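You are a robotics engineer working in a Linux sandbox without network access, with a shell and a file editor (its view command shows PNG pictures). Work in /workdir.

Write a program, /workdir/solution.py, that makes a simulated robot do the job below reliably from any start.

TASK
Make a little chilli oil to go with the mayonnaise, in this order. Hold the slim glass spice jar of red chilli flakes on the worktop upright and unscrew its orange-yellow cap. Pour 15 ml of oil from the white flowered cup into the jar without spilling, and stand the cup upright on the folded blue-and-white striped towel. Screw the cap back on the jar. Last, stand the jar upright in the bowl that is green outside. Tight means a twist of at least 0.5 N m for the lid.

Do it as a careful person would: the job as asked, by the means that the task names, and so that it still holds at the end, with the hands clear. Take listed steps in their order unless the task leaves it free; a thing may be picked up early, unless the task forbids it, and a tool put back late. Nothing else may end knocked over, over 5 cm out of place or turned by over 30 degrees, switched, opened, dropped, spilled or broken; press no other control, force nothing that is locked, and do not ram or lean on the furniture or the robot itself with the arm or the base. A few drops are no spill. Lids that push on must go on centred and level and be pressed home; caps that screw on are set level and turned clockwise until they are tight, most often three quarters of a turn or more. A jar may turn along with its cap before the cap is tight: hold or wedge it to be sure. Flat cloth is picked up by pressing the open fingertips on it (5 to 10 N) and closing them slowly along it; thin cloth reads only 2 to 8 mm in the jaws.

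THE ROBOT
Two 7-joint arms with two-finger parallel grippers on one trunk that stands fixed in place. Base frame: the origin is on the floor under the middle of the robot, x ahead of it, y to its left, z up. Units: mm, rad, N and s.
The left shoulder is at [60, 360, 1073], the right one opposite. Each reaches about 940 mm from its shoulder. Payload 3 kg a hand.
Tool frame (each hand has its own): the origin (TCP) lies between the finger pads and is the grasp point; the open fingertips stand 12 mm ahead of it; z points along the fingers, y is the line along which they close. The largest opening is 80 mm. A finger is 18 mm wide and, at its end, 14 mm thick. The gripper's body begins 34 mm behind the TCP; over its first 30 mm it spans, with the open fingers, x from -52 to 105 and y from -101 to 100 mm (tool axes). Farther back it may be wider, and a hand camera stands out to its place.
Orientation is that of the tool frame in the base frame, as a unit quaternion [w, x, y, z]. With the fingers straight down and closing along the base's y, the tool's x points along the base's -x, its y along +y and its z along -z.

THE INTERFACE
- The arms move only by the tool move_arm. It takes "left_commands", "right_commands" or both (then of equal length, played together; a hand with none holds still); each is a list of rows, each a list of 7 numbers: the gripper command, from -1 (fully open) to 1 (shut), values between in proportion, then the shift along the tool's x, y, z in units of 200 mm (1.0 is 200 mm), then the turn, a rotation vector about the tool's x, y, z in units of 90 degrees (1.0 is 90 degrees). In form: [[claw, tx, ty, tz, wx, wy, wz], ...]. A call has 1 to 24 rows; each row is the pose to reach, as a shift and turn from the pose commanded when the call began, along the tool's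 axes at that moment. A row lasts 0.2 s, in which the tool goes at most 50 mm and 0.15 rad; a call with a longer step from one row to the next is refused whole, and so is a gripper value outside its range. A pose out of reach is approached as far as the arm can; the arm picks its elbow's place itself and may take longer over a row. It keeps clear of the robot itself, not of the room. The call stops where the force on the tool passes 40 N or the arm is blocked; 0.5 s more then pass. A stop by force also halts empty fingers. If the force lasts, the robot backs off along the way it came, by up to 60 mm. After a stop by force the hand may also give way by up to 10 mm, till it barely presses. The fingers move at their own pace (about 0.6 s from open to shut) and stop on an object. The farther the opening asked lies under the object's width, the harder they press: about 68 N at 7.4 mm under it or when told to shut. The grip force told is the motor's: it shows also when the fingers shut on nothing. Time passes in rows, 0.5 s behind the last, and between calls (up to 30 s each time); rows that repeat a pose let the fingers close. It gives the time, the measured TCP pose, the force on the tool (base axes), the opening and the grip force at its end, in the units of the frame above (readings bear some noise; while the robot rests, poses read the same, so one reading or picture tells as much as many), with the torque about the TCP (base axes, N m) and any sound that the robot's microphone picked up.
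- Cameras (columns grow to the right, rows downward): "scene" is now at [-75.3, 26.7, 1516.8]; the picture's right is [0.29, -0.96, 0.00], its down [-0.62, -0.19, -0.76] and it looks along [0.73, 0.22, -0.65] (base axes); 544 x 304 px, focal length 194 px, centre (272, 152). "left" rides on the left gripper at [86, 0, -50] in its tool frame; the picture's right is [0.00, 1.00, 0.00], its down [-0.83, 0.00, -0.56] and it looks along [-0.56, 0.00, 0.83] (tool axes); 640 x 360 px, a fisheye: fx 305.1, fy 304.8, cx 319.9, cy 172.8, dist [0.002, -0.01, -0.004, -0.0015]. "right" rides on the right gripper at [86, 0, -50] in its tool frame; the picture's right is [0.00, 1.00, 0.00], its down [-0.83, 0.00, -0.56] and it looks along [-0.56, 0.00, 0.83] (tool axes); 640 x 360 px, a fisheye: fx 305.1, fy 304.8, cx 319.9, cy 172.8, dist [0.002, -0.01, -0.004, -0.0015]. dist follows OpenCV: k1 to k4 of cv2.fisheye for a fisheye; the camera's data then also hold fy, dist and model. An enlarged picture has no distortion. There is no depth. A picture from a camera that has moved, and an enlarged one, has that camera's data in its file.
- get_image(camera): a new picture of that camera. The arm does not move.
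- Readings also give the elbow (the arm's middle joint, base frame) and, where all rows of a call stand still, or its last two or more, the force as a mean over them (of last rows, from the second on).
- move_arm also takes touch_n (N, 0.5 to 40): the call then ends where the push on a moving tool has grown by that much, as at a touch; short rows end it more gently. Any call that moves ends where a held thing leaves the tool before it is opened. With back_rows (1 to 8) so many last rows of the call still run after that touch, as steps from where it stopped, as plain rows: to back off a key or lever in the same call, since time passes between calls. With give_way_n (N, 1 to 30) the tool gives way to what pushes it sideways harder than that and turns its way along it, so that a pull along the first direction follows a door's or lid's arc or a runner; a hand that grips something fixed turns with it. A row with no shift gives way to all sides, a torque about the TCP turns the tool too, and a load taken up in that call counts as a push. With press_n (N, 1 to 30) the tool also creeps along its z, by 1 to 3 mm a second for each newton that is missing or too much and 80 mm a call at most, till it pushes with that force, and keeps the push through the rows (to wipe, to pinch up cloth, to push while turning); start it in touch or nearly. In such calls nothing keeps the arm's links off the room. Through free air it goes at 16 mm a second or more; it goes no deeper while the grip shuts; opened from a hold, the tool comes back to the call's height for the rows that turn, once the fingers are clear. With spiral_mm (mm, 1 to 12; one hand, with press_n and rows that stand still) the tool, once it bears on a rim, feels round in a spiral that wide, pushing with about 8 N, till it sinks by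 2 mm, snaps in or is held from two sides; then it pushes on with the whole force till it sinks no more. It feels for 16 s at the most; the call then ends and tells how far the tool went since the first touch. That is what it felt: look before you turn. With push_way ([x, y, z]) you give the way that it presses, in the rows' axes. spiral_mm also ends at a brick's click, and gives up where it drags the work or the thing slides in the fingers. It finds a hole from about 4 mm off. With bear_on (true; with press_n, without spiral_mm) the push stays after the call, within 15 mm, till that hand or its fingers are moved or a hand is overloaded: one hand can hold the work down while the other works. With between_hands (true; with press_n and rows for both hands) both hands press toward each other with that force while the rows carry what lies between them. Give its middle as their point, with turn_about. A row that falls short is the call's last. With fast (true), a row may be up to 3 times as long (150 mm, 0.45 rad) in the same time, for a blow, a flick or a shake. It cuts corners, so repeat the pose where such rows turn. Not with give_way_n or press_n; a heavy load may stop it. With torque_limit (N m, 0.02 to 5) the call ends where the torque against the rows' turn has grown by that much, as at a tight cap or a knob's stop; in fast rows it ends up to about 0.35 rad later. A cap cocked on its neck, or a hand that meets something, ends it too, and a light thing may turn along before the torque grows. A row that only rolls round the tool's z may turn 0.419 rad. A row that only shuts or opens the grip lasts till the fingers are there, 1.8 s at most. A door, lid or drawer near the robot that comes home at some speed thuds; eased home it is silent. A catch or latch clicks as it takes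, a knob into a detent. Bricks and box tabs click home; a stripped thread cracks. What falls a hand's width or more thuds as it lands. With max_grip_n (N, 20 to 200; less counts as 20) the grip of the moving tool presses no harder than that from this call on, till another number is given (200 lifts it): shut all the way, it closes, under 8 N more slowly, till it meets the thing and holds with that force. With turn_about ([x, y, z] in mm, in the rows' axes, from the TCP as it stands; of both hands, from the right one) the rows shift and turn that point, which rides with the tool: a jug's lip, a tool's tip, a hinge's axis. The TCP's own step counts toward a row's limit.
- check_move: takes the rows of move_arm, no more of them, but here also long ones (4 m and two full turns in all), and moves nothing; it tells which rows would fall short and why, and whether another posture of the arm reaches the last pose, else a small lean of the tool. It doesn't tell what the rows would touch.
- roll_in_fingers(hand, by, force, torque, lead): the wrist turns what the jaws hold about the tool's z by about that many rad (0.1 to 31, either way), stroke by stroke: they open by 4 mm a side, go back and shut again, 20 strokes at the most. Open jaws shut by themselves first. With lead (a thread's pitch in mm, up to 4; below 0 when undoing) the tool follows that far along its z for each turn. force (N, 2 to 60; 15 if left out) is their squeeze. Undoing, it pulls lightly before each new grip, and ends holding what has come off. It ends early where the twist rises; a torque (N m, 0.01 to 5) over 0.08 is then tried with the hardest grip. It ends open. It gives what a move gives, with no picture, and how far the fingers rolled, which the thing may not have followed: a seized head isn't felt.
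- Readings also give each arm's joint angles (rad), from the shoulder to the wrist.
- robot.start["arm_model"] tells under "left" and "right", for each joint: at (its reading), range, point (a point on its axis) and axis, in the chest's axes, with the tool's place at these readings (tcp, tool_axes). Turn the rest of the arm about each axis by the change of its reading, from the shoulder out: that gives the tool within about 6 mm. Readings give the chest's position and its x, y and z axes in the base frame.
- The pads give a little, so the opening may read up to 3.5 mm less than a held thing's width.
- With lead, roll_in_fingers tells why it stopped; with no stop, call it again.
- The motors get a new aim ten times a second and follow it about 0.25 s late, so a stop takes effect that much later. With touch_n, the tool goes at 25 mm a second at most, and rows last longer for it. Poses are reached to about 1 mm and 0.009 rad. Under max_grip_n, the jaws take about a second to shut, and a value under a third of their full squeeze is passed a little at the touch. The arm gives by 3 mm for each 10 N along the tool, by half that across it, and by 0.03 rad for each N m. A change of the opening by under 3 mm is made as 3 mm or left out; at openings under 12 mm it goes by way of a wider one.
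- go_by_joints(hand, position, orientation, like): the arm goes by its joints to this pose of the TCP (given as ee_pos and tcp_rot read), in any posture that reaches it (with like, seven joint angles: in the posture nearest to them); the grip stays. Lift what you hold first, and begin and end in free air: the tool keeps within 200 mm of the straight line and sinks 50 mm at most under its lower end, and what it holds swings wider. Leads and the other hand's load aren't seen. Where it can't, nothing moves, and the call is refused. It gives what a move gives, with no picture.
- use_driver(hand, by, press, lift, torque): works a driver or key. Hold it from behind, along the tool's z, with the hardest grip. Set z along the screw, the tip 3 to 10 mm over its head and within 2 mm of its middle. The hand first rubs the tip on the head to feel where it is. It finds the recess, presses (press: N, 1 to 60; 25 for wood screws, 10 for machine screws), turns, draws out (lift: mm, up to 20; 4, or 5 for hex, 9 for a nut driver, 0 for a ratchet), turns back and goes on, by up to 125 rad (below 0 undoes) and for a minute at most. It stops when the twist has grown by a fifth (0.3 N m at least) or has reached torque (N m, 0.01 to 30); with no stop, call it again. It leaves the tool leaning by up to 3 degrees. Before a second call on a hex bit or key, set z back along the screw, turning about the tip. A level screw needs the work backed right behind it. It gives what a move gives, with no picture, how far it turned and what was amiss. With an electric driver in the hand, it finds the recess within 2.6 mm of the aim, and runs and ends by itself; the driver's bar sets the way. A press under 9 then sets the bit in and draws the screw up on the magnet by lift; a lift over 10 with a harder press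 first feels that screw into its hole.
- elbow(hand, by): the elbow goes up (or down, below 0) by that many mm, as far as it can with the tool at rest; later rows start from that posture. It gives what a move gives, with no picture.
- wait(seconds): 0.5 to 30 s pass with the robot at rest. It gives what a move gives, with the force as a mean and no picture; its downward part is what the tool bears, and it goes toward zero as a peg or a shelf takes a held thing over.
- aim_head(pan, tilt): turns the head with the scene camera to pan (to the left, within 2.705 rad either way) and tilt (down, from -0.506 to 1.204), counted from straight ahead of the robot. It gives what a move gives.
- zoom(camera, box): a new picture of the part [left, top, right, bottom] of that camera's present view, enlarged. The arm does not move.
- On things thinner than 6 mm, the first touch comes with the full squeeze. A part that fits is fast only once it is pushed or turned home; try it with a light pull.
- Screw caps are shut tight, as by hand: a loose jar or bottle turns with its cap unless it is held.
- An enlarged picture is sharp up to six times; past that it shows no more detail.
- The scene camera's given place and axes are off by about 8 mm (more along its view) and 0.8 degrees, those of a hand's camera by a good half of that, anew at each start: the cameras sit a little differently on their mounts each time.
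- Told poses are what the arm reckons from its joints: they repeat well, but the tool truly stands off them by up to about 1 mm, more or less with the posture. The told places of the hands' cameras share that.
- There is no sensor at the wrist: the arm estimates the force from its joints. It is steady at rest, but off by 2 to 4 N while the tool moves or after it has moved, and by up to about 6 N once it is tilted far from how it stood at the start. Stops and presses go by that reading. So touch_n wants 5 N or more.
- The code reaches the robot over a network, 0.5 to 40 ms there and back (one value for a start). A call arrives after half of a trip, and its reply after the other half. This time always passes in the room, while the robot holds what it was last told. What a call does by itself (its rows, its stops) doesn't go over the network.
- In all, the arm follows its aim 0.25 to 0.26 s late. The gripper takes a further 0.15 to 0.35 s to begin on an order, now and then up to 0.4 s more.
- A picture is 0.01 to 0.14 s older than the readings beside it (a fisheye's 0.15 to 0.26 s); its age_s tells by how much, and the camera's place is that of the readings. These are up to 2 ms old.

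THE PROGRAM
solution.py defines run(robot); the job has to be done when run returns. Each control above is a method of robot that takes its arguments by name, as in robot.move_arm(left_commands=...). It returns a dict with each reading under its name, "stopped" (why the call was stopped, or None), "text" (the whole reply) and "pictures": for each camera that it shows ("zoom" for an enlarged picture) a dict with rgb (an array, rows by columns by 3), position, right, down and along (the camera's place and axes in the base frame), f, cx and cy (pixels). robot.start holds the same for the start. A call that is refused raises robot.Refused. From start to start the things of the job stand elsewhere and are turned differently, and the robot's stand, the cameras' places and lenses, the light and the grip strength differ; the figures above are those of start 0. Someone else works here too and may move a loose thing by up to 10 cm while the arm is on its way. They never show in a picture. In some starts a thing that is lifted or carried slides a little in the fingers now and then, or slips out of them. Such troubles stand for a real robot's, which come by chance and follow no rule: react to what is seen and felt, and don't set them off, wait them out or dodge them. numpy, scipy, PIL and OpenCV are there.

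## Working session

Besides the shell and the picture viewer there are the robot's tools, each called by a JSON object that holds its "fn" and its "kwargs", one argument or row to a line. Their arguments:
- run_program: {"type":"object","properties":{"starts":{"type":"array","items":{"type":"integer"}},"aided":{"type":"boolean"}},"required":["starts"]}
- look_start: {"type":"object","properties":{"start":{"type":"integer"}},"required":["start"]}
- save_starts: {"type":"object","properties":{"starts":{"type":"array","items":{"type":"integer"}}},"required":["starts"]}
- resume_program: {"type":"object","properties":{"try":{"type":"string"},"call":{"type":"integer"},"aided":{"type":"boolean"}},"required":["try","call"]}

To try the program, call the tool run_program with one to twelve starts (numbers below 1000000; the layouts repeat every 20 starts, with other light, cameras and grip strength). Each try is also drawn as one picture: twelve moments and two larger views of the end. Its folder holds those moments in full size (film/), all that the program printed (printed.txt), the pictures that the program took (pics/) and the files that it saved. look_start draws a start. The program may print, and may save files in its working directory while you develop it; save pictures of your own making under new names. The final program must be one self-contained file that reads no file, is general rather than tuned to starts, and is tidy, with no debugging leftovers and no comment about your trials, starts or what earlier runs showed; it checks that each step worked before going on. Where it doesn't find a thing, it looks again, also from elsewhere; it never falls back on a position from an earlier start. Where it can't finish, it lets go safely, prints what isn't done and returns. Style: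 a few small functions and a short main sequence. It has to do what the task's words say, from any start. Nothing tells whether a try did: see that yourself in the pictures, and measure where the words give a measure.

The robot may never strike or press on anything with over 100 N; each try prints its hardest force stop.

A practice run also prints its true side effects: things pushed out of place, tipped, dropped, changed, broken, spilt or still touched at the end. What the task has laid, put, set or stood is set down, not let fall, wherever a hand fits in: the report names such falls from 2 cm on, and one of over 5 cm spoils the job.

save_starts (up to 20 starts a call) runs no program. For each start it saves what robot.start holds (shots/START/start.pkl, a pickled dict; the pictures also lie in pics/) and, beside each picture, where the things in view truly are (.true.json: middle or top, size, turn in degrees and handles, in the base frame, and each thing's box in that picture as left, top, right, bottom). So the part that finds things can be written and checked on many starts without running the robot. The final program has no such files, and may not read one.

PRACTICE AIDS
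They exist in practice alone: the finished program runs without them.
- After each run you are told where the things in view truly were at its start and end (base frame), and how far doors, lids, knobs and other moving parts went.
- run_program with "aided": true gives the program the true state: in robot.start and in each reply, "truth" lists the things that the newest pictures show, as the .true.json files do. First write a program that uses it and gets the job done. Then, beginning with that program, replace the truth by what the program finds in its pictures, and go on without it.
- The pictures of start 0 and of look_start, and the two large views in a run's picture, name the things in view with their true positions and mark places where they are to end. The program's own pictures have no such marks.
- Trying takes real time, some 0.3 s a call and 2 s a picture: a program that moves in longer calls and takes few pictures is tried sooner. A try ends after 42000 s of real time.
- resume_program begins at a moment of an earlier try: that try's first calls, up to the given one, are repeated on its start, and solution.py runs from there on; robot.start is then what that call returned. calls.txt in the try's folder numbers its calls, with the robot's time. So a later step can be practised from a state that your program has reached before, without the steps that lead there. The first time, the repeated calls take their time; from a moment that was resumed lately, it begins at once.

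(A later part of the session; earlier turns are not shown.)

```bash
cd /workdir; wc -l src/*; cat src/10_core.py src/15_find.py
```

```text
  165 src/10_core.py
  199 src/15_find.py
  158 src/20_hand.py
  102 src/30_kitchen.py
  140 src/40_handling.py
  150 src/50_cap.py
  141 src/60_pour.py
  111 src/90_main.py
 1166 total
"""Chilli oil: open the spice jar, pour 15 ml of oil into it, shut it and stand it in the bowl.

Lengths are in mm, angles in degrees. A hand's attitude is given by its yaw (the bearing of its
camera side) and its lean about the closing line: 0 is straight down, positive lifts the camera.
"""
from contextlib import suppress
from functools import cached_property
from itertools import product

import cv2
import numpy as np
from scipy import ndimage
from scipy.optimize import least_squares
from scipy.spatial.transform import Rotation

TOP = 900.0                             # height of the worktop
JAR_HEIGHT, JAR_RADIUS, NECK_RADIUS, NECK_BORE = 100.0, 21.5, 16.3, 14.15
CAP_HEIGHT, CAP_RADIUS, CAP_SEAT = 18.0, 19.5, 85.0
CUP_HEIGHT, CUP_RADIUS, CUP_BORE = 85.0, 37.3, 33.75
BOWL_HEIGHT, BOWL_RADIUS, BOWL_FLOOR = 68.0, 74.0, 8.0
TOWEL_HEIGHT, TOWEL_SIDE = 17.0, 160.0
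GRIP_JAR, GRIP_CAP = 63.0, CAP_SEAT + 11        # heights of the fingers on the jar and on its cap
UP = np.array([0.0, 0.0, 1.0])

# Ranges of hue, saturation and value, with the worktop as white.
COLOURS = {
    "yellow": ((38, 56), (0.5, 1), (0.6, 9)),
    "sheen": ((38, 70), (0.13, 1), (0.95, 9)),
    "red": ((-15, 18), (0.45, 1), (0.15, 9)),
    "reddish": ((-15, 18), (0.28, 1), (0.15, 9)),
    "olive": ((35, 75), (0.3, 1), (0.1, 0.55)),
    "green": ((62, 160), (0.08, 1), (0.15, 9)),
    "cream": ((25, 75), (0.05, 0.3), (0.6, 9)),
    "blue": ((208, 232), (0.3, 1), (0.25, 9)),
    "dim": ((-40, 320), (0, 1), (0, 0.6)),
    "pale": ((-40, 320), (0, 0.2), (0.55, 9)),
}


class Trouble(Exception):
    """A step could not be done."""


# ---------------------------------------------------------------- geometry

def heading(angle):
    angle = np.radians(angle)
    return np.stack([np.cos(angle), np.sin(angle), np.zeros_like(angle)], -1)


def bearing(v):
    return np.degrees(np.arctan2(v[1], v[0]))


def wrap(angle):
    return (angle + 180) % 360 - 180


def unit(v):
    return v / np.linalg.norm(v, axis=-1, keepdims=True)


def at(place, z):
    return np.array([place[0], place[1], z], float)


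def apart(a, b):
    return np.linalg.norm(np.asarray(a)[..., :2] - np.asarray(b)[..., :2], axis=-1)


def attitude(yaw, lean):
    c, s = np.cos(np.radians(lean)), np.sin(np.radians(lean))
    x, z = c * heading(yaw) + s * UP, s * heading(yaw) - c * UP
    return np.column_stack([x, np.cross(z, x), z])


def ring(radius, z=0.0, n=60):
    return radius * heading(np.arange(n) * 360 / n) + z * UP


def lattice(*spans):
    return np.stack(np.meshgrid(*spans, indexing="ij"), -1).reshape(-1, 3).astype(float)


# ---------------------------------------------------------------- pictures

class View:
    """A picture with its camera's true place."""

    def __init__(self, picture, shift=0.0):
        self.rgb = picture["rgb"]
        self.origin = np.asarray(picture["position"]) + shift
        self.axes = np.column_stack([picture[k] for k in ("right", "down", "along")])
        self.focal = np.array([picture["f"], picture.get("fy", picture["f"])])
        self.centre = np.array([picture["cx"], picture["cy"]])
        self.dist = picture["dist"] if picture.get("model") == "fisheye" else None
        self.size = np.array(self.rgb.shape[1::-1])

    def stretch(self, angle):
        return 1 + sum(k * angle ** (2 * i + 2) for i, k in enumerate(self.dist))

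    def pixels(self, points):
        v = (np.asarray(points) - self.origin) @ self.axes
        if self.dist is None:
            return self.centre + self.focal * v[..., :2] / np.maximum(v[..., 2:], 1e-3)
        r = np.maximum(np.linalg.norm(v[..., :2], axis=-1, keepdims=True), 1e-9)
        angle = np.minimum(np.arctan2(r, v[..., 2:]), 1.3)
        return self.centre + self.focal * v[..., :2] / r * angle * self.stretch(angle)

    def rays(self, pixels):
        v = (np.asarray(pixels) - self.centre) / self.focal
        r = np.maximum(np.linalg.norm(v, axis=-1, keepdims=True), 1e-9)
        angle = np.arctan(r) if self.dist is None else r / self.stretch(r / self.stretch(r))
        return np.concatenate([v / r * np.sin(angle), np.cos(angle)], -1) @ self.axes.T

    def on_level(self, pixels, z):
        rays = self.rays(pixels)
        return self.origin + rays * (z - self.origin[2]) / np.minimum(rays[..., 2:], -1e-3)

    def sample(self, image, points):
        """The image's values where these points show; 0 outside the picture."""
        return ndimage.map_coordinates(image * 1.0, np.moveaxis(self.pixels(points), -1, 0)[::-1], order=1)

    @cached_property
    def hsv(self):
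        rgb = cv2.GaussianBlur(self.rgb.astype(np.float32), (0, 0), 0.7)
        pale = rgb[(rgb.min(2) > 0.7 * rgb.max(2)) & (rgb.min(2) > 50)]
        white = np.percentile(pale if len(pale) else rgb + 1, 70, axis=0).astype(np.float32)
        hsv = cv2.cvtColor(rgb / white, cv2.COLOR_RGB2HSV)
        hsv[..., 0] = (hsv[..., 0] + 40) % 360 - 40
        return hsv

    def mask(self, colour):
        low, high = np.transpose(COLOURS[colour])
        return ((self.hsv >= low) & (self.hsv <= high)).all(-1)

    @cached_property
    def edges(self):
        """Each pixel's edge as a complex number: twice its direction, and up to 1 in size."""
        shade = np.log(self.rgb.mean(2) + 20)
        slope = sum(part * ndimage.gaussian_filter(shade, 0.9, order) for part, order in ((1, (1, 0)), (-1j, (0, 1))))
        return slope ** 2 / (abs(slope) ** 2 + 0.012 ** 2)

    def follows(self, curves):
        """How well the picture's edges run along each point of these curves, from -1 to 1."""
        way = np.gradient(self.pixels(curves) @ [1, 1j], axis=-1)
        return (self.sample(self.edges, curves) * np.exp(-2j * np.angle(way))).real

    def trace(self, curve, reach):
        """The rays to the sharpest edge that runs within so many pixels of a curve."""
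        middle = self.pixels(curve)
        across = unit(np.gradient(middle, axis=0))[:, ::-1] * [1, -1]
        pixels = middle[:, None] + np.arange(-reach, reach, 0.2)[:, None] * across[:, None]
        shade = ndimage.map_coordinates(np.log(self.rgb[..., 2] + 40.0), pixels.T[::-1], order=1, mode="nearest").T
        sharpest = abs(ndimage.gaussian_filter(shade, (1.5, 5), (0, 1))).argmax(1)
        return self.rays(pixels[range(len(curve)), sharpest][((middle > reach) & (middle < self.size - reach)).all(1)])


def blobs(mask, least):
    """The pixels of each patch of a mask, the largest first."""
    labels, _ = ndimage.label(mask, np.ones((3, 3)))
    sizes = np.bincount(labels.ravel())
    return [np.argwhere(labels == k)[:, ::-1] for k in np.argsort(-sizes) if k and sizes[k] >= least]


# ---------------------------------------------------------------- finding things
# Each finder yields places with a score; from 0.55 on, the picture shows the thing there.

OVER_OIL = 61                           # roughly how high the cup's rim stands over its oil
CAP = np.r_[ring(CAP_RADIUS, -9), ring(CAP_RADIUS, 7.5), ring(CAP_RADIUS - 1.2, 9)]


def fit_rim(view, guess, radii, span):
    """The middle of the level rim near the guess, and how well the picture shows it. No edge runs beyond a rim."""
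    rim = np.array([ring(radius) for radius in radii])
    beyond = np.multiply.outer([1.17, 1.29], radii[-1] * heading(bearing(guess - view.origin) + np.linspace(-50, 50, 12)))
    best = guess[None]
    for reach, count, weight, keep in ((span, 61, 1, 40), (span / 60, 5, 1, 1), (0.8, 9, 0, 1)):
        steps = np.linspace(-reach, reach, count)
        middles = (best[:, None] + lattice(steps, steps, [0])).reshape(-1, 1, 1, 3)
        scores = view.follows(middles + rim).mean((1, 2)) - weight * view.follows(middles + beyond).clip(0).mean((1, 2))
        best = middles[np.argsort(-scores)[:keep], 0, 0]
    return best[0], scores.max() / max(view.sample(np.ones(view.size[::-1]), best + rim).mean(), 0.7)


def fit_circle(view, middle, axes, radius, reach):
    """Shift a circle till it lies on the edge near it. Returns its middle, and the share of it that fits."""
    rays, normal = view.trace(middle + ring(radius, n=240) @ axes.T, reach), axes[:, 2]

    def misfit(trial):
        way = trial - view.origin
        return np.linalg.norm(rays * (way @ normal / (rays @ normal))[:, None] - way, axis=1) - radius

    fit = least_squares(misfit, middle, loss="cauchy", f_scale=0.15)
    return fit.x, np.mean(abs(fit.fun) < 0.3)


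def fit_outline(view, patch, shape, z):
    """Slide a convex shape along a level till its outline matches the patch. The shape gives its points for a place."""
    ways = ring(1, n=24)[:, :2].T
    seen = (patch @ ways).max(0) + 0.5

    def misfit(trial):
        return (view.pixels(shape(at(trial, z))) @ ways).max(0) - seen + trial[2]

    fit = least_squares(misfit, [*view.on_level(patch.mean(0), z)[:2], 0], loss="soft_l1", f_scale=0.7)
    blur = max(abs(fit.x[2]) - 1, 0)
    return at(fit.x, z), 1 - 4 * (2 * np.abs(fit.fun).mean() + blur) / np.sqrt(len(patch) / np.pi)


def find_cap(view, foot):
    yellow, sheen, glare = view.mask("yellow"), view.mask("sheen"), view.rgb[..., 1] > 244
    for mask in (yellow, yellow | sheen, yellow | sheen | glare):
        for patch in blobs(ndimage.binary_propagation(yellow, mask=mask), 120)[:4]:
            yield fit_outline(view, patch, lambda middle: middle + CAP, foot + CAP_HEIGHT / 2)


def find_fallen_jar(view):
    """Its place is where the fingers hold it, followed by the bearing of its cap."""
    red = np.concatenate([np.empty((0, 2)), *blobs(view.mask("reddish"), 25)])
    flakes = view.on_level(red, TOP + JAR_RADIUS)
    outline = np.r_[CAP + (CAP_SEAT + 9) * UP, ring(JAR_RADIUS - 1, 72), ring(JAR_RADIUS - 1, 4)] - GRIP_JAR * UP
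    for patch in blobs(view.mask("yellow"), 120)[:4]:
        cap = view.on_level(patch.mean(0), TOP + JAR_RADIUS)
        near = apart(flakes, cap) < JAR_HEIGHT + 15
        for way in bearing(cap - flakes[near].mean(0)) + np.arange(-12, 13, 3) if near.sum() > 100 else ():
            lying = outline @ attitude(way, 90).T
            place, score = fit_outline(view, np.r_[patch, red[near]], lambda middle: middle + lying, cap[2])
            yield np.r_[place, way], score


def find_mouth(view):
    flakes = ndimage.binary_dilation(view.mask("red"), iterations=2)
    for patch in blobs(flakes, 150)[:3]:
        guess = at(view.on_level(patch.mean(0), TOP + 60), TOP + JAR_HEIGHT)
        place, score = fit_rim(view, guess, (NECK_BORE, NECK_RADIUS), 24)
        yield place, score * min(1.15, 2.3 * view.sample(flakes, at(place, TOP + 66) + ring(10)).mean())


def oil_outline(view, surface):
    """The points that bound the oil as it shows through the cup's mouth."""
    points = surface + np.r_[ring(CUP_BORE, n=180), ring(CUP_BORE, OVER_OIL, n=180)]
    sight = view.origin - points
    off = apart(points + sight * (OVER_OIL + 2 * (surface - points)[:, 2:]) / sight[:, 2:], surface)
    return points[off <= max(off.min(), CUP_BORE)]


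def find_cup(view, towel, last):
    """By its rim; from close by also by its oil, since glare may hide a white rim."""
    def rim_over(place):
        return at(place, TOP + CUP_HEIGHT + TOWEL_HEIGHT * (towel is not None and apart(place, towel) < 85))

    if last is not None:
        place, score = fit_rim(view, rim_over(last), (CUP_BORE, CUP_RADIUS), 20)
        yield place, 1.5 * score
    olive = view.mask("olive")
    for patch in blobs(olive, 40)[:3]:
        yield fit_rim(view, rim_over(view.on_level(patch.mean(0), TOP + 30)), (CUP_BORE, CUP_RADIUS), 42)
    for patch in blobs(ndimage.binary_dilation(olive, iterations=10, mask=view.mask("dim")), 2000)[:1]:
        rim = rim_over(view.on_level(patch.mean(0), TOP + 30))[2]
        place, score = fit_outline(view, patch, lambda surface: oil_outline(view, surface), rim - OVER_OIL)
        yield at(place, rim), min(score, 0.56)


def find_bowl(view, last):
    green = ndimage.binary_dilation(view.mask("green"), iterations=2)
    insides = blobs(ndimage.binary_opening(view.mask("cream"), iterations=3), 700)[:3]
    for guess in [view.on_level(patch.mean(0), TOP + 55) for patch in insides] + [last] * (last is not None):
        place, score = fit_rim(view, at(guess, TOP + BOWL_HEIGHT), (BOWL_RADIUS,), 45)
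        yield place, score * min(1.25, 5 * view.sample(green, place + ring(BOWL_RADIUS)).mean())


def find_towel(view):
    stripes = view.mask("blue")
    for patch in blobs(ndimage.binary_dilation(stripes, iterations=12), 1500)[:2]:
        points = view.on_level(patch[stripes[patch[:, 1], patch[:, 0]]], TOP + TOWEL_HEIGHT)
        middle, sides, _ = cv2.minAreaRect(points[:, :2].astype(np.float32))
        yield at(middle, TOP + TOWEL_HEIGHT), 1 - np.abs(np.subtract(sides, TOWEL_SIDE)).sum() / 70


def find_handle(views, rim):
    """The bearing of the cup's handle: the pictures' edges must run along both sides of its bow."""
    angles, arc = np.arange(0, 360, 2.0), np.radians(np.linspace(-60, 80, 24))[:, None]
    bow = rim + heading(angles)[:, None] * (45 + 21.5 * np.cos(arc)) + (22 * np.sin(arc) - 31.5) * UP
    total = np.zeros(len(angles))
    for view in views:
        sight = view.origin - bow
        aside = 4.3 * unit(np.cross(np.gradient(bow, axis=1), sight))
        shown = apart(bow + sight * (rim - bow)[..., 2:] / sight[..., 2:], rim) > CUP_RADIUS + 3
        scores = ((view.follows(bow + aside) + view.follows(bow - aside)) * shown).sum(1) / (shown.sum(1) + 4)
        total += ndimage.maximum_filter1d(scores, 3, mode="wrap")
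    return angles[total.argmax()]


def bare_worktop(view):
    """The largest pale patch that no edge cuts."""
    plain = ndimage.binary_opening(view.mask("pale") & (abs(view.edges) < 0.7), np.ones((5, 5)))
    bare = np.zeros_like(plain)
    for patch in blobs(plain, 1)[:1]:
        bare[patch[:, 1], patch[:, 0]] = True
    return ndimage.binary_closing(bare, iterations=5)


def front_edge(views):
    """How far ahead the worktop begins: at the last long straight edge that runs across the pictures."""
    lines = lattice(np.arange(250, 640, 2), np.arange(-300, 300, 10), [TOP]).reshape(-1, 60, 3)
    return lines[np.max([view.follows(lines).mean(1) for view in views], 0) > 0.55, 0, 0].max(initial=0)


class Thing:
    """Something on the worktop, the room it takes and where it was last seen."""

    def __init__(self, name, finder, radius, height, width=None):
        self.name, self.finder, self.radius, self.height, self.width = name, finder, radius, height, width
        self.place = None

    def spot(self, views):
        """Take the place from the best sighting; returns the pictures that show the thing there."""
        seen = [(score, place, view) for view in views for place, score in self.finder(view)
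                if score > 0.55 and 280 < place[0] < 1050 and abs(place[1]) < 650]
        if seen:
            self.place = max(seen, key=lambda sighting: sighting[0])[1]
        return list({view for _, place, view in seen if apart(place, self.place) < 15})

    def bulk(self, place=None):
        """Upright cylinders (place, radius, top) that hold the thing where it is, or at another place."""
        return [(self.place if place is None else place, self.radius, TOP + self.height)]


class Jar(Thing):
    def __init__(self):
        super().__init__("jar", self.find, JAR_RADIUS + 2, JAR_HEIGHT + 7, 2 * CAP_RADIUS)
        self.state = "tight"

    def find(self, view):
        return {"tight": find_cap(view, TOP + CAP_SEAT), "loose": find_cap(view, TOP + CAP_SEAT + 4),
                "open": find_mouth(view), "fallen": find_fallen_jar(view)}[self.state]

    def spot(self, views):
        """Pictures from several places also tell the jar's state."""
        if len(views) > 1 and self.place is not None:
            likely, other = ("tight", "fallen") if self.state in ("tight", "fallen") else ("loose", "open")
            self.state = likely
            if not super().spot(views):
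                self.state = other
        return super().spot(views)


class Cup(Thing):
    def __init__(self, towel):
        super().__init__("cup", lambda view: find_cup(view, towel.place, self.place), 72, CUP_HEIGHT, 2 * CUP_RADIUS)
        self.handle = None

    def spot(self, views):
        showing = super().spot(views)
        if showing and len(views) > 1:
            self.handle = find_handle(showing, self.place)
        return showing

    def bulk(self, place=None, handle=None):
        rim, handle = (self.place, self.handle) if place is None else (place, handle)
        return [(rim, CUP_RADIUS + 3, rim[2]), (rim + 54 * heading(handle), 20, rim[2] - 5)]
```

```bash
cd /workdir; cat src/20_hand.py src/30_kitchen.py
```

```text
# ---------------------------------------------------------------- the hands

CLEAR = TOP + 190                       # a height at which a hand passes over the things of the job
PADS = np.array([(-2, -46, 4), (-2, 46, 4)])    # the middles of the open fingers' dark pads, in tool axes
ELBOW_UP = [0, -0.6, 0, 2.2, 0, 1.5, 0]         # from this posture on, the wrist stays high over the worktop


class Hand:
    """One arm with its gripper and camera."""

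    def __init__(self, robot, name, readings):
        self.robot, self.name, self.readings = robot, name, readings
        self.side = 1 if name == "left" else -1
        self.shoulder = np.array([60, 360 * self.side, 1073])
        self.claw = -1.0
        self.yaw = 180.0
        self.lens = np.zeros(3)         # how far the camera sits from its told place, in tool axes
        self.brightest = 0.0
        self.trail = []                 # the poses through which it has carried what it holds
        self.barred = []                # poses that it did not get through to
        self.calibrate(View(readings["pictures"][name]))

    def call(self, tool, **arguments):
        try:
            reply = getattr(self.robot, tool)(**arguments)
        except self.robot.Refused as refusal:
            raise Trouble(f"the {self.name} arm refused: {refusal}") from None
        self.readings.update(reply)
        return reply

    def read(self, what):
        return np.array(self.readings[f"{self.name}_{what}"], float)

    @property
    def place(self):
        return self.read("ee_pos")

    @property
    def axes(self):
        return Rotation.from_quat(np.roll(self.read("tcp_rot"), -1)).as_matrix()

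    @property
    def pose(self):
        """Place, yaw and lean. The yaw is counted on from the last one, so the wrist never winds up."""
        x, y, z = self.axes.T
        self.yaw += wrap(bearing(y) + 90 - self.yaw)
        return np.r_[self.place, self.yaw, np.degrees(np.arctan2(x[2], -z[2]))]

    def rows(self, poses):
        axes, place = self.axes, self.place
        return [[self.claw, *(axes.T @ (pose[:3] - place) / 200).tolist(),
                 *(Rotation.from_matrix(axes.T @ attitude(*pose[3:])).as_rotvec(degrees=True) / 90).tolist()]
                for pose in poses]

    def follow(self, poses, **limits):
        """Go through these poses, one a row. True if nothing stopped the hand."""
        poses = [*poses, poses[-1], poses[-1]]
        for first in range(0, len(poses), 24):
            part = poses[first:first + 24]
            reply = self.call("move_arm", **{self.name + "_commands": self.rows(part)}, **limits)
            if np.abs(self.pose - part[-1]).max() > 8 or reply["stopped"]:
                return False
        return True

    def move(self, goal, speed=200.0, spin=35.0, **limits):
        """Go straight to a pose. True if nothing stopped the hand."""
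        start = self.pose
        way = goal - start
        steps = int(np.ceil(5 * max(np.linalg.norm(way[:3]) / speed, np.hypot(*way[3:]) / spin, 0.1)))
        marks = np.convolve(np.ones(steps), [1, 1] if steps > 2 else [1]).cumsum()
        return self.follow(start + np.outer(marks / marks[-1], way), **limits)

    def route(self, goal):
        """Up, over and down to a pose."""
        start, top = self.pose, max(CLEAR, min(self.place[2], goal[2]))
        if np.abs(goal - start).max() < 30:
            return [goal]
        legs = [raised(pose, top - pose[2]) for pose in (start, goal) if pose[2] < top - 1]
        return [*legs, goal]

    def can(self, first, *further):
        """Whether the arm could, with reach to spare, travel to a pose, go on through further ones and rise."""
        if any(np.abs(first - pose).max() < 9 for pose in self.barred):
            return False
        poses, last = [self.pose], further[-1]
        for goal in (*self.route(first), *further, raised(last, max(CLEAR - last[2], 0))):
            goal = moved(goal, 10 * unit(goal[:3] - self.shoulder))
            steps = int(np.hypot(*(goal - poses[-1])[3:]) // 60) + 1
            poses += list(np.linspace(poses[-1], goal, steps + 1)[1:])
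        return "every row is in reach" in self.robot.check_move(**{self.name + "_commands": self.rows(poses[1:])})["text"]

    def travel(self, goal):
        for pose in self.route(goal):
            if not self.move(pose):
                self.barred.append(goal)
                raise Trouble(f"the {self.name} hand did not get through")

    def park(self):
        """Withdraw, and bring the elbow back up. An arm that sticks in free air goes by its joints."""
        home = np.array([420, 400 * self.side, TOP + 320, 180, 0])
        with suppress(Trouble):
            self.travel(home)
        if self.place[2] < CLEAR - 20:
            raise Trouble(f"the {self.name} hand cannot withdraw")
        if apart(self.place, home) > 10 or np.abs(self.read("joint angles") - ELBOW_UP).max() > 0.6:
            self.call("go_by_joints", hand=self.name, position=home[:3].tolist(), orientation=[0, 0, 1, 0], like=ELBOW_UP)
            self.yaw = 180.0

    def grip(self, opening, **limits):
        """Drive the jaws to an opening; returns the one they came to."""
        self.claw = 1 - opening / 40
        self.call("move_arm", **{self.name + "_commands": [[self.claw, 0, 0, 0, 0, 0, 0]]}, **limits)
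        return float(self.read("opening"))

    def look_closely(self, box):
        return View(self.call("zoom", camera=self.name, box=box)["pictures"]["zoom"], self.axes @ self.lens)

    def look(self):
        picture = self.call("get_image", camera=self.name)["pictures"][self.name]
        if self.read("opening") > 79.5:
            self.calibrate(View(picture))
        return View(picture, self.axes @ self.lens)

    def calibrate(self, view):
        """The pads are dark in every picture; the rays to them tell where the camera truly sits."""
        shade = view.rgb.max(2)
        self.brightest = np.maximum(self.brightest, shade / np.percentile(shade[:, 120:520], 85))
        dark = ndimage.binary_fill_holes(ndimage.binary_closing(self.brightest < 0.45, iterations=2))
        patches = blobs(ndimage.binary_opening(dark, np.ones((7, 7))), 1400)
        pads = self.place + PADS @ self.axes.T
        found = [patch for pad in pads for patch in patches if apart(patch.mean(0), view.pixels(pad)) < 50]
        if len(found) == 2 and len(found[0]) < 3400 and abs(len(found[0]) / len(found[1]) - 1) < 0.15:
            rays = [unit(view.rays(patch).mean(0)) for patch in found]
            across = [np.eye(3) - np.outer(ray, ray) for ray in rays]
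            offsets = sum(part @ (pad - view.origin) for part, pad in zip(across, pads))
            self.lens = self.axes.T @ np.linalg.solve(sum(across), offsets)


def posed(place, z, yaw, lean):
    return np.array([place[0], place[1], z, yaw, lean], float)


def raised(pose, by):
    return pose + [0, 0, by, 0, 0]


def moved(pose, by):
    return pose + [by[0], by[1], 0, 0, 0]


def turned(pose, by):
    return pose + [0, 0, 0, by, 0]


def backed(pose, by):
    return pose - by * np.r_[attitude(*pose[3:])[:, 2], 0, 0]


# ---------------------------------------------------------------- the worktop

# Balls (x, y, z in tool axes, radius) that fill an open hand and its wrist.
HAND_PARTS = np.array([
    (0, 47, 2, 12), (0, -47, 2, 12), (0, 68, -22, 16), (0, -68, -22, 16), (0, 85, -54, 20), (0, -85, -54, 20),
    (0, 45, -54, 20), (0, -45, -54, 20), (-34, 0, -65, 22), (87, 0, -51, 27), (0, 0, -110, 55), (0, 0, -165, 55),
    (0, 0, -220, 70), (0, 0, -290, 70), (60, 62, -207, 48)])

# Where the hands look at the worktop from (x, y, yaw, lean); the later ones serve when a thing is not found.
VANTAGES = [
    [("right", 540, -190, 180, 30), ("left", 540, 260, 180, 30), ("right", 610, -120, 180, 8),
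     ("left", 640, 210, 180, 4)],
    [("right", 560, -330, 180, 20), ("left", 620, 90, 180, 22), ("left", 700, 130, 165, 0), ("left", 640, 380, 180, 12)],
    [("left", 470, 330, 150, 15), ("right", 470, -40, 210, 25), ("right", 480, -300, 200, 0)],
]
SPOTS = lattice(np.arange(280, 900, 10), np.arange(-400, 500, 10), [TOP])


def room(poses, bulks):
    """The least gap between a hand at these poses and upright cylinders."""
    balls = np.array([pose[:3] + HAND_PARTS[:, :3] @ attitude(*pose[3:]).T for pose in poses])
    return min((np.maximum(apart(balls, place) - radius, balls[..., 2] - top) - HAND_PARTS[:, 3]).min()
               for place, radius, top in bulks)


def gap(places, bulks):
    """The least level distance between these places and upright cylinders."""
    return min(np.min(apart(places, place)) - radius for place, radius, _ in bulks)


class Kitchen:
    """The two hands and what is known of the things."""

    def __init__(self, robot):
        readings = dict(robot.start)
        self.left, self.right = Hand(robot, "left", readings), Hand(robot, "right", readings)
        self.cap = Thing("cap", lambda view: find_cap(view, TOP), CAP_RADIUS, CAP_HEIGHT, 2 * CAP_RADIUS)
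        self.bowl = Thing("bowl", lambda view: find_bowl(view, self.bowl.place), BOWL_RADIUS + 2, BOWL_HEIGHT)
        self.towel = Thing("towel", find_towel, 0.7 * TOWEL_SIDE, TOWEL_HEIGHT)
        self.jar, self.cup = Jar(), Cup(self.towel)
        self.leeway = None              # for each of the SPOTS, how far the worktop is bare round it
        self.shunned = []               # spots that no hand could bring a thing to
        self.work_poses = None          # where the hands go when they work on the cap
        self.oil_to_keep = None         # the depth of oil that is to stay in the cup

    def park(self):
        self.right.park()
        self.left.park()

    def survey(self):
        """Find the things and map the bare worktop."""
        views, missing = [], [self.jar, self.cap, self.towel, self.cup, self.bowl]
        for vantages in VANTAGES:
            for name, x, y, yaw, lean in vantages:
                hand = getattr(self, name)
                hand.travel(np.array([x, y, TOP + 320, yaw, lean]))
                views.append(hand.look())
                if vantages is not VANTAGES[0]:
                    hand.park()
            self.park()
            missing = [thing for thing in missing if not thing.spot(views)]
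            if not missing or missing == [self.cap] and self.jar.state != "open":
                return self.map_worktop(views)
        raise Trouble(f"the {missing[-1].name} is nowhere to be seen")

    def map_worktop(self, views):
        """The jar's and the cup's places count as bare, since those two may be moved."""
        bare = np.any([view.sample(bare_worktop(view), SPOTS) > 0.5 for view in views]
                      + [apart(SPOTS, thing.place) < thing.radius + 15 for thing in (self.jar, self.cup)], 0)
        bare &= SPOTS[:, 0] > front_edge(views) + 4
        self.leeway = 10 * ndimage.distance_transform_edt(np.pad(bare.reshape(-1, 90), 1))[1:-1, 1:-1].ravel()

    def bare_spots(self, leeway, x, y):
        """Places within these ranges with that much bare worktop round them."""
        inside = ((SPOTS >= (x[0], y[0], 0)) & (SPOTS <= (x[1], y[1], TOP)) & (SPOTS % 20 == 0)).all(1)
        return [spot for spot in SPOTS[inside & (self.leeway >= leeway)]
                if all(apart(spot, shunned) > 70 for shunned in self.shunned)]

    def others(self, *but):
        """What a hand or a carried thing must keep clear of."""
        things = [self.jar, self.cup, self.bowl] + [self.cap] * (self.jar.state == "open")
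        return [bulk for thing in things if thing not in but for bulk in thing.bulk()]

    def way(self, thing, start, goal):
        """The poses that carry a thing low from start to goal: over flat things, and round the others if it can be."""
        flat = self.towel.bulk() + self.cap.bulk() * (self.jar.state == "open")

        def margin(*stops, bulks=self.others(thing, self.cap)):
            line = np.concatenate([np.linspace(a[:3], b[:3], 16) for a, b in zip(stops, stops[1:])])
            return gap(line, bulks) - thing.radius

        enough = min(15, margin(start, start) - 2, margin(goal, goal) - 2)
        vias = [np.r_[via[:2], (start[2:] + goal[2:]) / 2] for via in self.bare_spots(20, (340, 760), (-300, 420))]
        vias.sort(key=lambda via: apart(via, start) + apart(via, goal))
        for stops in ([start, goal], *([start, via, goal] for via in vias)):
            if margin(*stops) > enough:
                if margin(*stops, bulks=flat) > 0:
                    return stops[1:]
                return [raised(stop, TOWEL_HEIGHT) for stop in stops] + [goal]
        return [raised(start, JAR_HEIGHT), raised(goal, JAR_HEIGHT), goal]
```

```bash
cd /workdir; cat src/40_handling.py src/50_cap.py
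```

```text
# ---------------------------------------------------------------- taking, carrying and setting down

LIFT = 25                               # things are carried this low over the worktop


def shows_near(hand, thing, place):
    """Whether the thing is seen near this place: from where the empty hand is, or else from above."""
    if not thing.spot([hand.look()]):
        yaw = 180 + bearing(place[:3] - hand.shoulder)
        hand.travel(posed(place[:3] - 25 * heading(yaw), CLEAR + 40, yaw, 0))
        if not thing.spot([hand.look()]):
            return False
    return apart(thing.place, place) < 25


def sight(hand, thing, vantage):
    """Look at the thing from close by, and follow it till the hand is lined up. Returns how far it was off."""
    planned = thing.place
    for _ in range(3):
        before = thing.place
        hand.travel(moved(vantage, before - planned))
        if not shows_near(hand, thing, planned):
            raise Trouble(f"the {thing.name} is not where it was")
        if apart(thing.place, before) < 4:
            break
    return thing.place - planned


def take(hand, thing, pose, width=None, vantage=None, play=14):
    """Correct the pose by a close look, go in and grip. Returns the pose."""
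    pose = moved(pose, sight(hand, thing, backed(pose, 60) if vantage is None else vantage))
    hand.grip(min(thing.width + play, 80))
    hand.travel(backed(pose, 60))
    hand.move(backed(pose, 35), speed=80)
    if not hand.move(pose, touch_n=12):
        raise Trouble(f"the hand met something at the {thing.name}")
    if abs(hand.grip(0) - (width or thing.width)) > 4:
        raise Trouble(f"the fingers missed the {thing.name}")
    hand.trail = [pose]
    return pose


def carry(hand, thing, poses):
    for pose in poses:
        if not hand.move(pose, speed=60, spin=25) or abs(hand.read("opening") - thing.width) > 8:
            hand.call("wait", seconds=1)        # empty fingers then read as shut
            raise Trouble(f"the {thing.name} slipped or met something")
        hand.trail.append(pose)


def set_down(hand, pose):
    """Lower what the hand holds till it stands. Returns how far above the pose that was."""
    if hand.move(raised(pose, 5), touch_n=10):
        hand.move(raised(pose, -4), speed=6, touch_n=6)
    return hand.place[2] - pose[2]


def let_go(hand):
    hand.grip(min(hand.read("opening") + 14, 80))
    hand.trail = []
    hand.move(backed(hand.pose, 60), speed=100)
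    hand.grip(80)


def clear_hands(kitchen):
    """Put back whatever is being carried, let go and withdraw."""
    for hand in (kitchen.right, kitchen.left):
        if len(hand.trail) > 1 and hand.read("opening") > 15:
            for pose in hand.trail[:0:-1]:
                hand.move(pose, speed=60, spin=20)
            set_down(hand, hand.trail[0])
        if hand.claw > -1:
            let_go(hand)
    kitchen.park()


def confirm(hand, thing, goal):
    thing.place = goal
    if not shows_near(hand, thing, goal):
        raise Trouble(f"the {thing.name} does not stand where it was put")
    hand.park()


def ways_from_above(kitchen, thing, start, end, turns):
    """Hands and poses that could bring a thing from one gripping point to another, the handiest first."""
    hands = sorted((kitchen.right, kitchen.left), key=lambda hand: apart([start, end], hand.shoulder).max())
    for lean in (0, -15) if min(start[2], end[2]) < TOP + 40 else (0, -15, -30):
        for hand in hands:
            here, there = (180 + bearing(place - hand.shoulder) for place in (start, end))
            if turns:
                across = [wrap(thing.handle + angle - here) for angle in (0, 180, 30, -30, 150, -150)]
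                yaws = sorted(((here + by, here + by + turn) for by in across for turn in turns),
                              key=lambda pair: max(abs(pair[0] - here), abs(pair[1] - there)))[:4]
            else:
                yaws = [(here + by, there + by) for by in (0, 35, -35, 70, -70)]
            for first, last in yaws:
                yield hand, np.r_[start, first, lean], np.r_[end, last, lean]


def take_from_above(kitchen, thing, height, goal, turns=(), lift=LIFT):
    """Grip a thing at this height so that the fingers can go on to the goal. Returns the hand and both its poses."""
    bulks = kitchen.others(thing) if thing is kitchen.cup else kitchen.others(kitchen.jar, kitchen.cap)
    for hand, start, end in ways_from_above(kitchen, thing, at(thing.place, height), goal, turns):
        if room([start, end], bulks) > 8 and hand.can(backed(start, 60), start, raised(start, lift), raised(end, lift),
                                                      end, backed(end, 60)):
            return hand, take(hand, thing, start), end
    kitchen.shunned.append(goal)
    raise Trouble(f"no hand can move the {thing.name}")


def shift(kitchen, thing, goal, turns=()):
    """Move the shut jar or the cup to another place on the worktop. Returns how far that turned it."""
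    height = TOP + (GRIP_CAP if thing is kitchen.jar else CUP_HEIGHT - 14)
    hand, start, end = take_from_above(kitchen, thing, height, at(goal, height), turns)
    carry(hand, thing, [raised(start, LIFT), *kitchen.way(thing, raised(start, LIFT), raised(end, LIFT))])
    set_down(hand, end)
    let_go(hand)
    confirm(hand, thing, goal)
    return end[3] - start[3]


def stand_jar_up(kitchen):
    """The left hand takes the fallen jar from above, brings it to the work spot and swings it upright."""
    hand, jar, bulks = kitchen.left, kitchen.jar, kitchen.others(kitchen.jar)
    hold = kitchen.work_poses[0]
    for askew, lean in product((0, 30, -30), (-6, -20)):
        start = posed(jar.place, TOP + JAR_RADIUS, (jar.place[3] + askew + 45) % 360 - 45, lean)
        lying, end = posed(hold, start[2], 230, lean), posed(hold, hold[2], hold[3], lean + 90)
        lift = LIFT + JAR_HEIGHT * (gap(np.linspace(start, lying, 16), bulks) < GRIP_JAR + 10)
        poses = [raised(pose, lift) for pose in (start, lying, end)]
        if room([start], bulks) > 3 and hand.can(backed(start, 120), start, *poses, end):
            off = take(hand, jar, start, width=2 * JAR_RADIUS - 1, vantage=backed(start, 120), play=36) - start
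            carry(hand, jar, [poses[0] + off, *poses[1:]])
            set_down(hand, end)
            let_go(hand)
            jar.state = "tight"
            return confirm(hand, jar, end[:3])
    raise Trouble("the fallen jar is out of reach")


# ---------------------------------------------------------------- the cap

ON_NECK, ON_WORKTOP = TOP + CAP_SEAT + 19, TOP + 15     # heights of the fingers on the loose cap
HOLDING_YAWS = (270, 280, 260, 290, 250, 300, 310)
STROKE, RISE = 66, 0.6                  # one swing of the hand, and the thread's rise in it


def working_poses(place, yaw):
    """The left hand holds the jar from the side; the right one swings round the cap, slanted away from it."""
    first = max(220, yaw - 45)
    return [posed(place - 3 * heading(yaw), TOP + GRIP_JAR, yaw, 84),
            *(posed(place, TOP + GRIP_CAP + 1.5, first + turn, -40) for turn in (0, STROKE / 2, STROKE))]


def working_room(place, yaw):
    return [backed(pose, by) for pose in working_poses(place, yaw) for by in (0, 30, 60)]


def can_work(kitchen, place, yaw):
    hold, first, _, last = working_poses(place, yaw)
    return (kitchen.right.can(backed(first, 60), first, last, backed(last, 60))
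            and kitchen.left.can(backed(hold, 60), hold, backed(hold, 60)))


def choose_work_spot(kitchen):
    """Where to work on the jar, and the holding hand's yaw, with room for the cup on the towel too."""
    jar, cup = kitchen.jar, kitchen.cup
    on_towel = kitchen.towel.place + CUP_HEIGHT * UP
    fixed = kitchen.bowl.bulk() + cup.bulk(on_towel, 30) + cup.bulk(on_towel, 80)
    spots = kitchen.bare_spots(50, (480, 660), (-80, 200))
    if 465 < jar.place[0] < 675 and -95 < jar.place[1] < 215:
        spots.append(jar.place)

    def cost(choice):
        place, yaw = choice
        poses = working_room(place, yaw)
        cup_gap = room(poses, cup.bulk()) * (apart(place, cup.place) > 150)
        return (25 * max(25 - room(poses, fixed), 0) + min(25 * max(25 - cup_gap, 0), 250)
                + 150 * (place is not jar.place) + 0.4 * apart(place, (540, 50, 0)) + abs(yaw - 275) / 2)

    for place, yaw in sorted(((place, yaw) for place in spots for yaw in HOLDING_YAWS), key=cost):
        if can_work(kitchen, place, yaw):
            return place, yaw
    raise Trouble("there is no free place to work")


def clear_work_spot(kitchen):
    place, yaw = choose_work_spot(kitchen)
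    kitchen.work_poses = poses = working_room(place, yaw)
    if room(poses, kitchen.cup.bulk()) < 14 or apart(place, kitchen.cup.place) < 150:
        move_cup_aside(kitchen, place, poses)
    if place is not kitchen.jar.place:
        shift(kitchen, kitchen.jar, place)


def grip_jar_and_cap(kitchen, swing):
    """Take the jar with the left hand, and its cap with the right one at the start of this swing."""
    jar, others = kitchen.jar, kitchen.others(kitchen.jar)
    gaps = {yaw: min(room(working_room(jar.place, yaw), others), 25) for yaw in HOLDING_YAWS
            if can_work(kitchen, jar.place, yaw)}
    if max(gaps.values(), default=0) < 3:
        raise Trouble("there is no room for the hands at the jar")
    yaw = max(gaps, key=gaps.get)
    take(kitchen.left, jar, working_poses(jar.place, yaw)[0], width=2 * JAR_RADIUS - 1)
    _, first, middle, last = working_poses(jar.place, yaw)
    above = posed(jar.place + 70 * heading(middle[3]), CLEAR, middle[3], -25)
    take(kitchen.right, jar, first if swing > 0 else raised(last, 2), vantage=above)


def turn_cap(hand, angle):
    if not hand.move(raised(turned(hand.pose, angle), RISE * angle / STROKE), spin=20):
        raise Trouble("the cap does not turn")


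def regrip(hand, angle):
    hand.grip(2 * CAP_RADIUS + 10)
    if not hand.move(turned(hand.pose, angle), spin=20) or abs(hand.grip(0) - 2 * CAP_RADIUS) > 4:
        raise Trouble("the fingers lost the cap")


def unscrew(hand):
    """Swing the gripped cap anticlockwise, a little more than a full turn in all."""
    for stroke in range(6):
        if stroke:
            regrip(hand, -STROKE)
        turn_cap(hand, STROKE)


def tighten(hand, holder):
    """Turn the gripped cap clockwise by small steps till the twist between the hands shows it tight. Returns the turn."""
    def twist():
        return (hand.read("moment")[2] - holder.read("moment")[2]) / 2

    slack, firm_steps = twist(), 0
    for step in range(80):
        if step and step % 8 == 0:
            regrip(hand, STROKE)
        turn_cap(hand, -STROKE / 8)
        firm_steps += twist() - slack > 0.6
        if twist() - slack > 0.95 or firm_steps == 5:
            return step * STROKE / 8
    raise Trouble("the cap does not get tight")


def sight_mouth(kitchen, hand, pose):
    """Hold the cap just beyond the jar and look at the open mouth. Returns how far off that was."""
    jar, before = kitchen.jar, kitchen.jar.place
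    carry(hand, kitchen.cap, [raised(moved(pose, -45 * heading(pose[3])), 25)])
    if not jar.spot([hand.look()]) or apart(jar.place, before) > 25:
        raise Trouble("the open jar does not show under the cap")
    return jar.place - before


def lay_cap_down(kitchen):
    jar, cap = kitchen.jar, kitchen.cap
    spots = [spot for spot in kitchen.bare_spots(50, (400, 760), (-260, 200)) if gap(spot, kitchen.others()) > 115]
    if not spots:
        raise Trouble("there is no free place for the cap")
    goal = min(spots, key=lambda spot: apart(spot, jar.place - (0, 140, 0)))
    hand, start, end = take_from_above(kitchen, jar, ON_NECK, at(goal, ON_WORKTOP))
    carry(hand, cap, [raised(start, 25)])
    jar.state = "open"
    sight_mouth(kitchen, hand, start)
    carry(hand, cap, [raised(end, ON_NECK - ON_WORKTOP + 25), raised(end, 25)])
    set_down(hand, end)
    let_go(hand)
    confirm(hand, cap, goal)


def seat_cap(hand, pose):
    """The cap fits closely: lower it at one place after another round the aim till it goes over the neck."""
    for offset in (np.zeros(3), *ring(1.1, n=6), *ring(2.2, n=11)):
        hand.move(raised(moved(pose, offset), 17), speed=30)
        if set_down(hand, moved(pose, offset)) < 5:
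            return
    raise Trouble("the cap does not go over the neck")


def put_cap_on(kitchen):
    jar, cap = kitchen.jar, kitchen.cap
    hand, start, end = take_from_above(kitchen, cap, ON_WORKTOP, at(jar.place, ON_NECK))
    carry(hand, cap, [raised(start, ON_NECK - ON_WORKTOP + 25)])
    end = moved(end, sight_mouth(kitchen, hand, end))
    carry(hand, cap, [raised(end, 25)])
    seat_cap(hand, end)
    let_go(hand)
    jar.state = "loose"
    confirm(hand, jar, end[:3])
```

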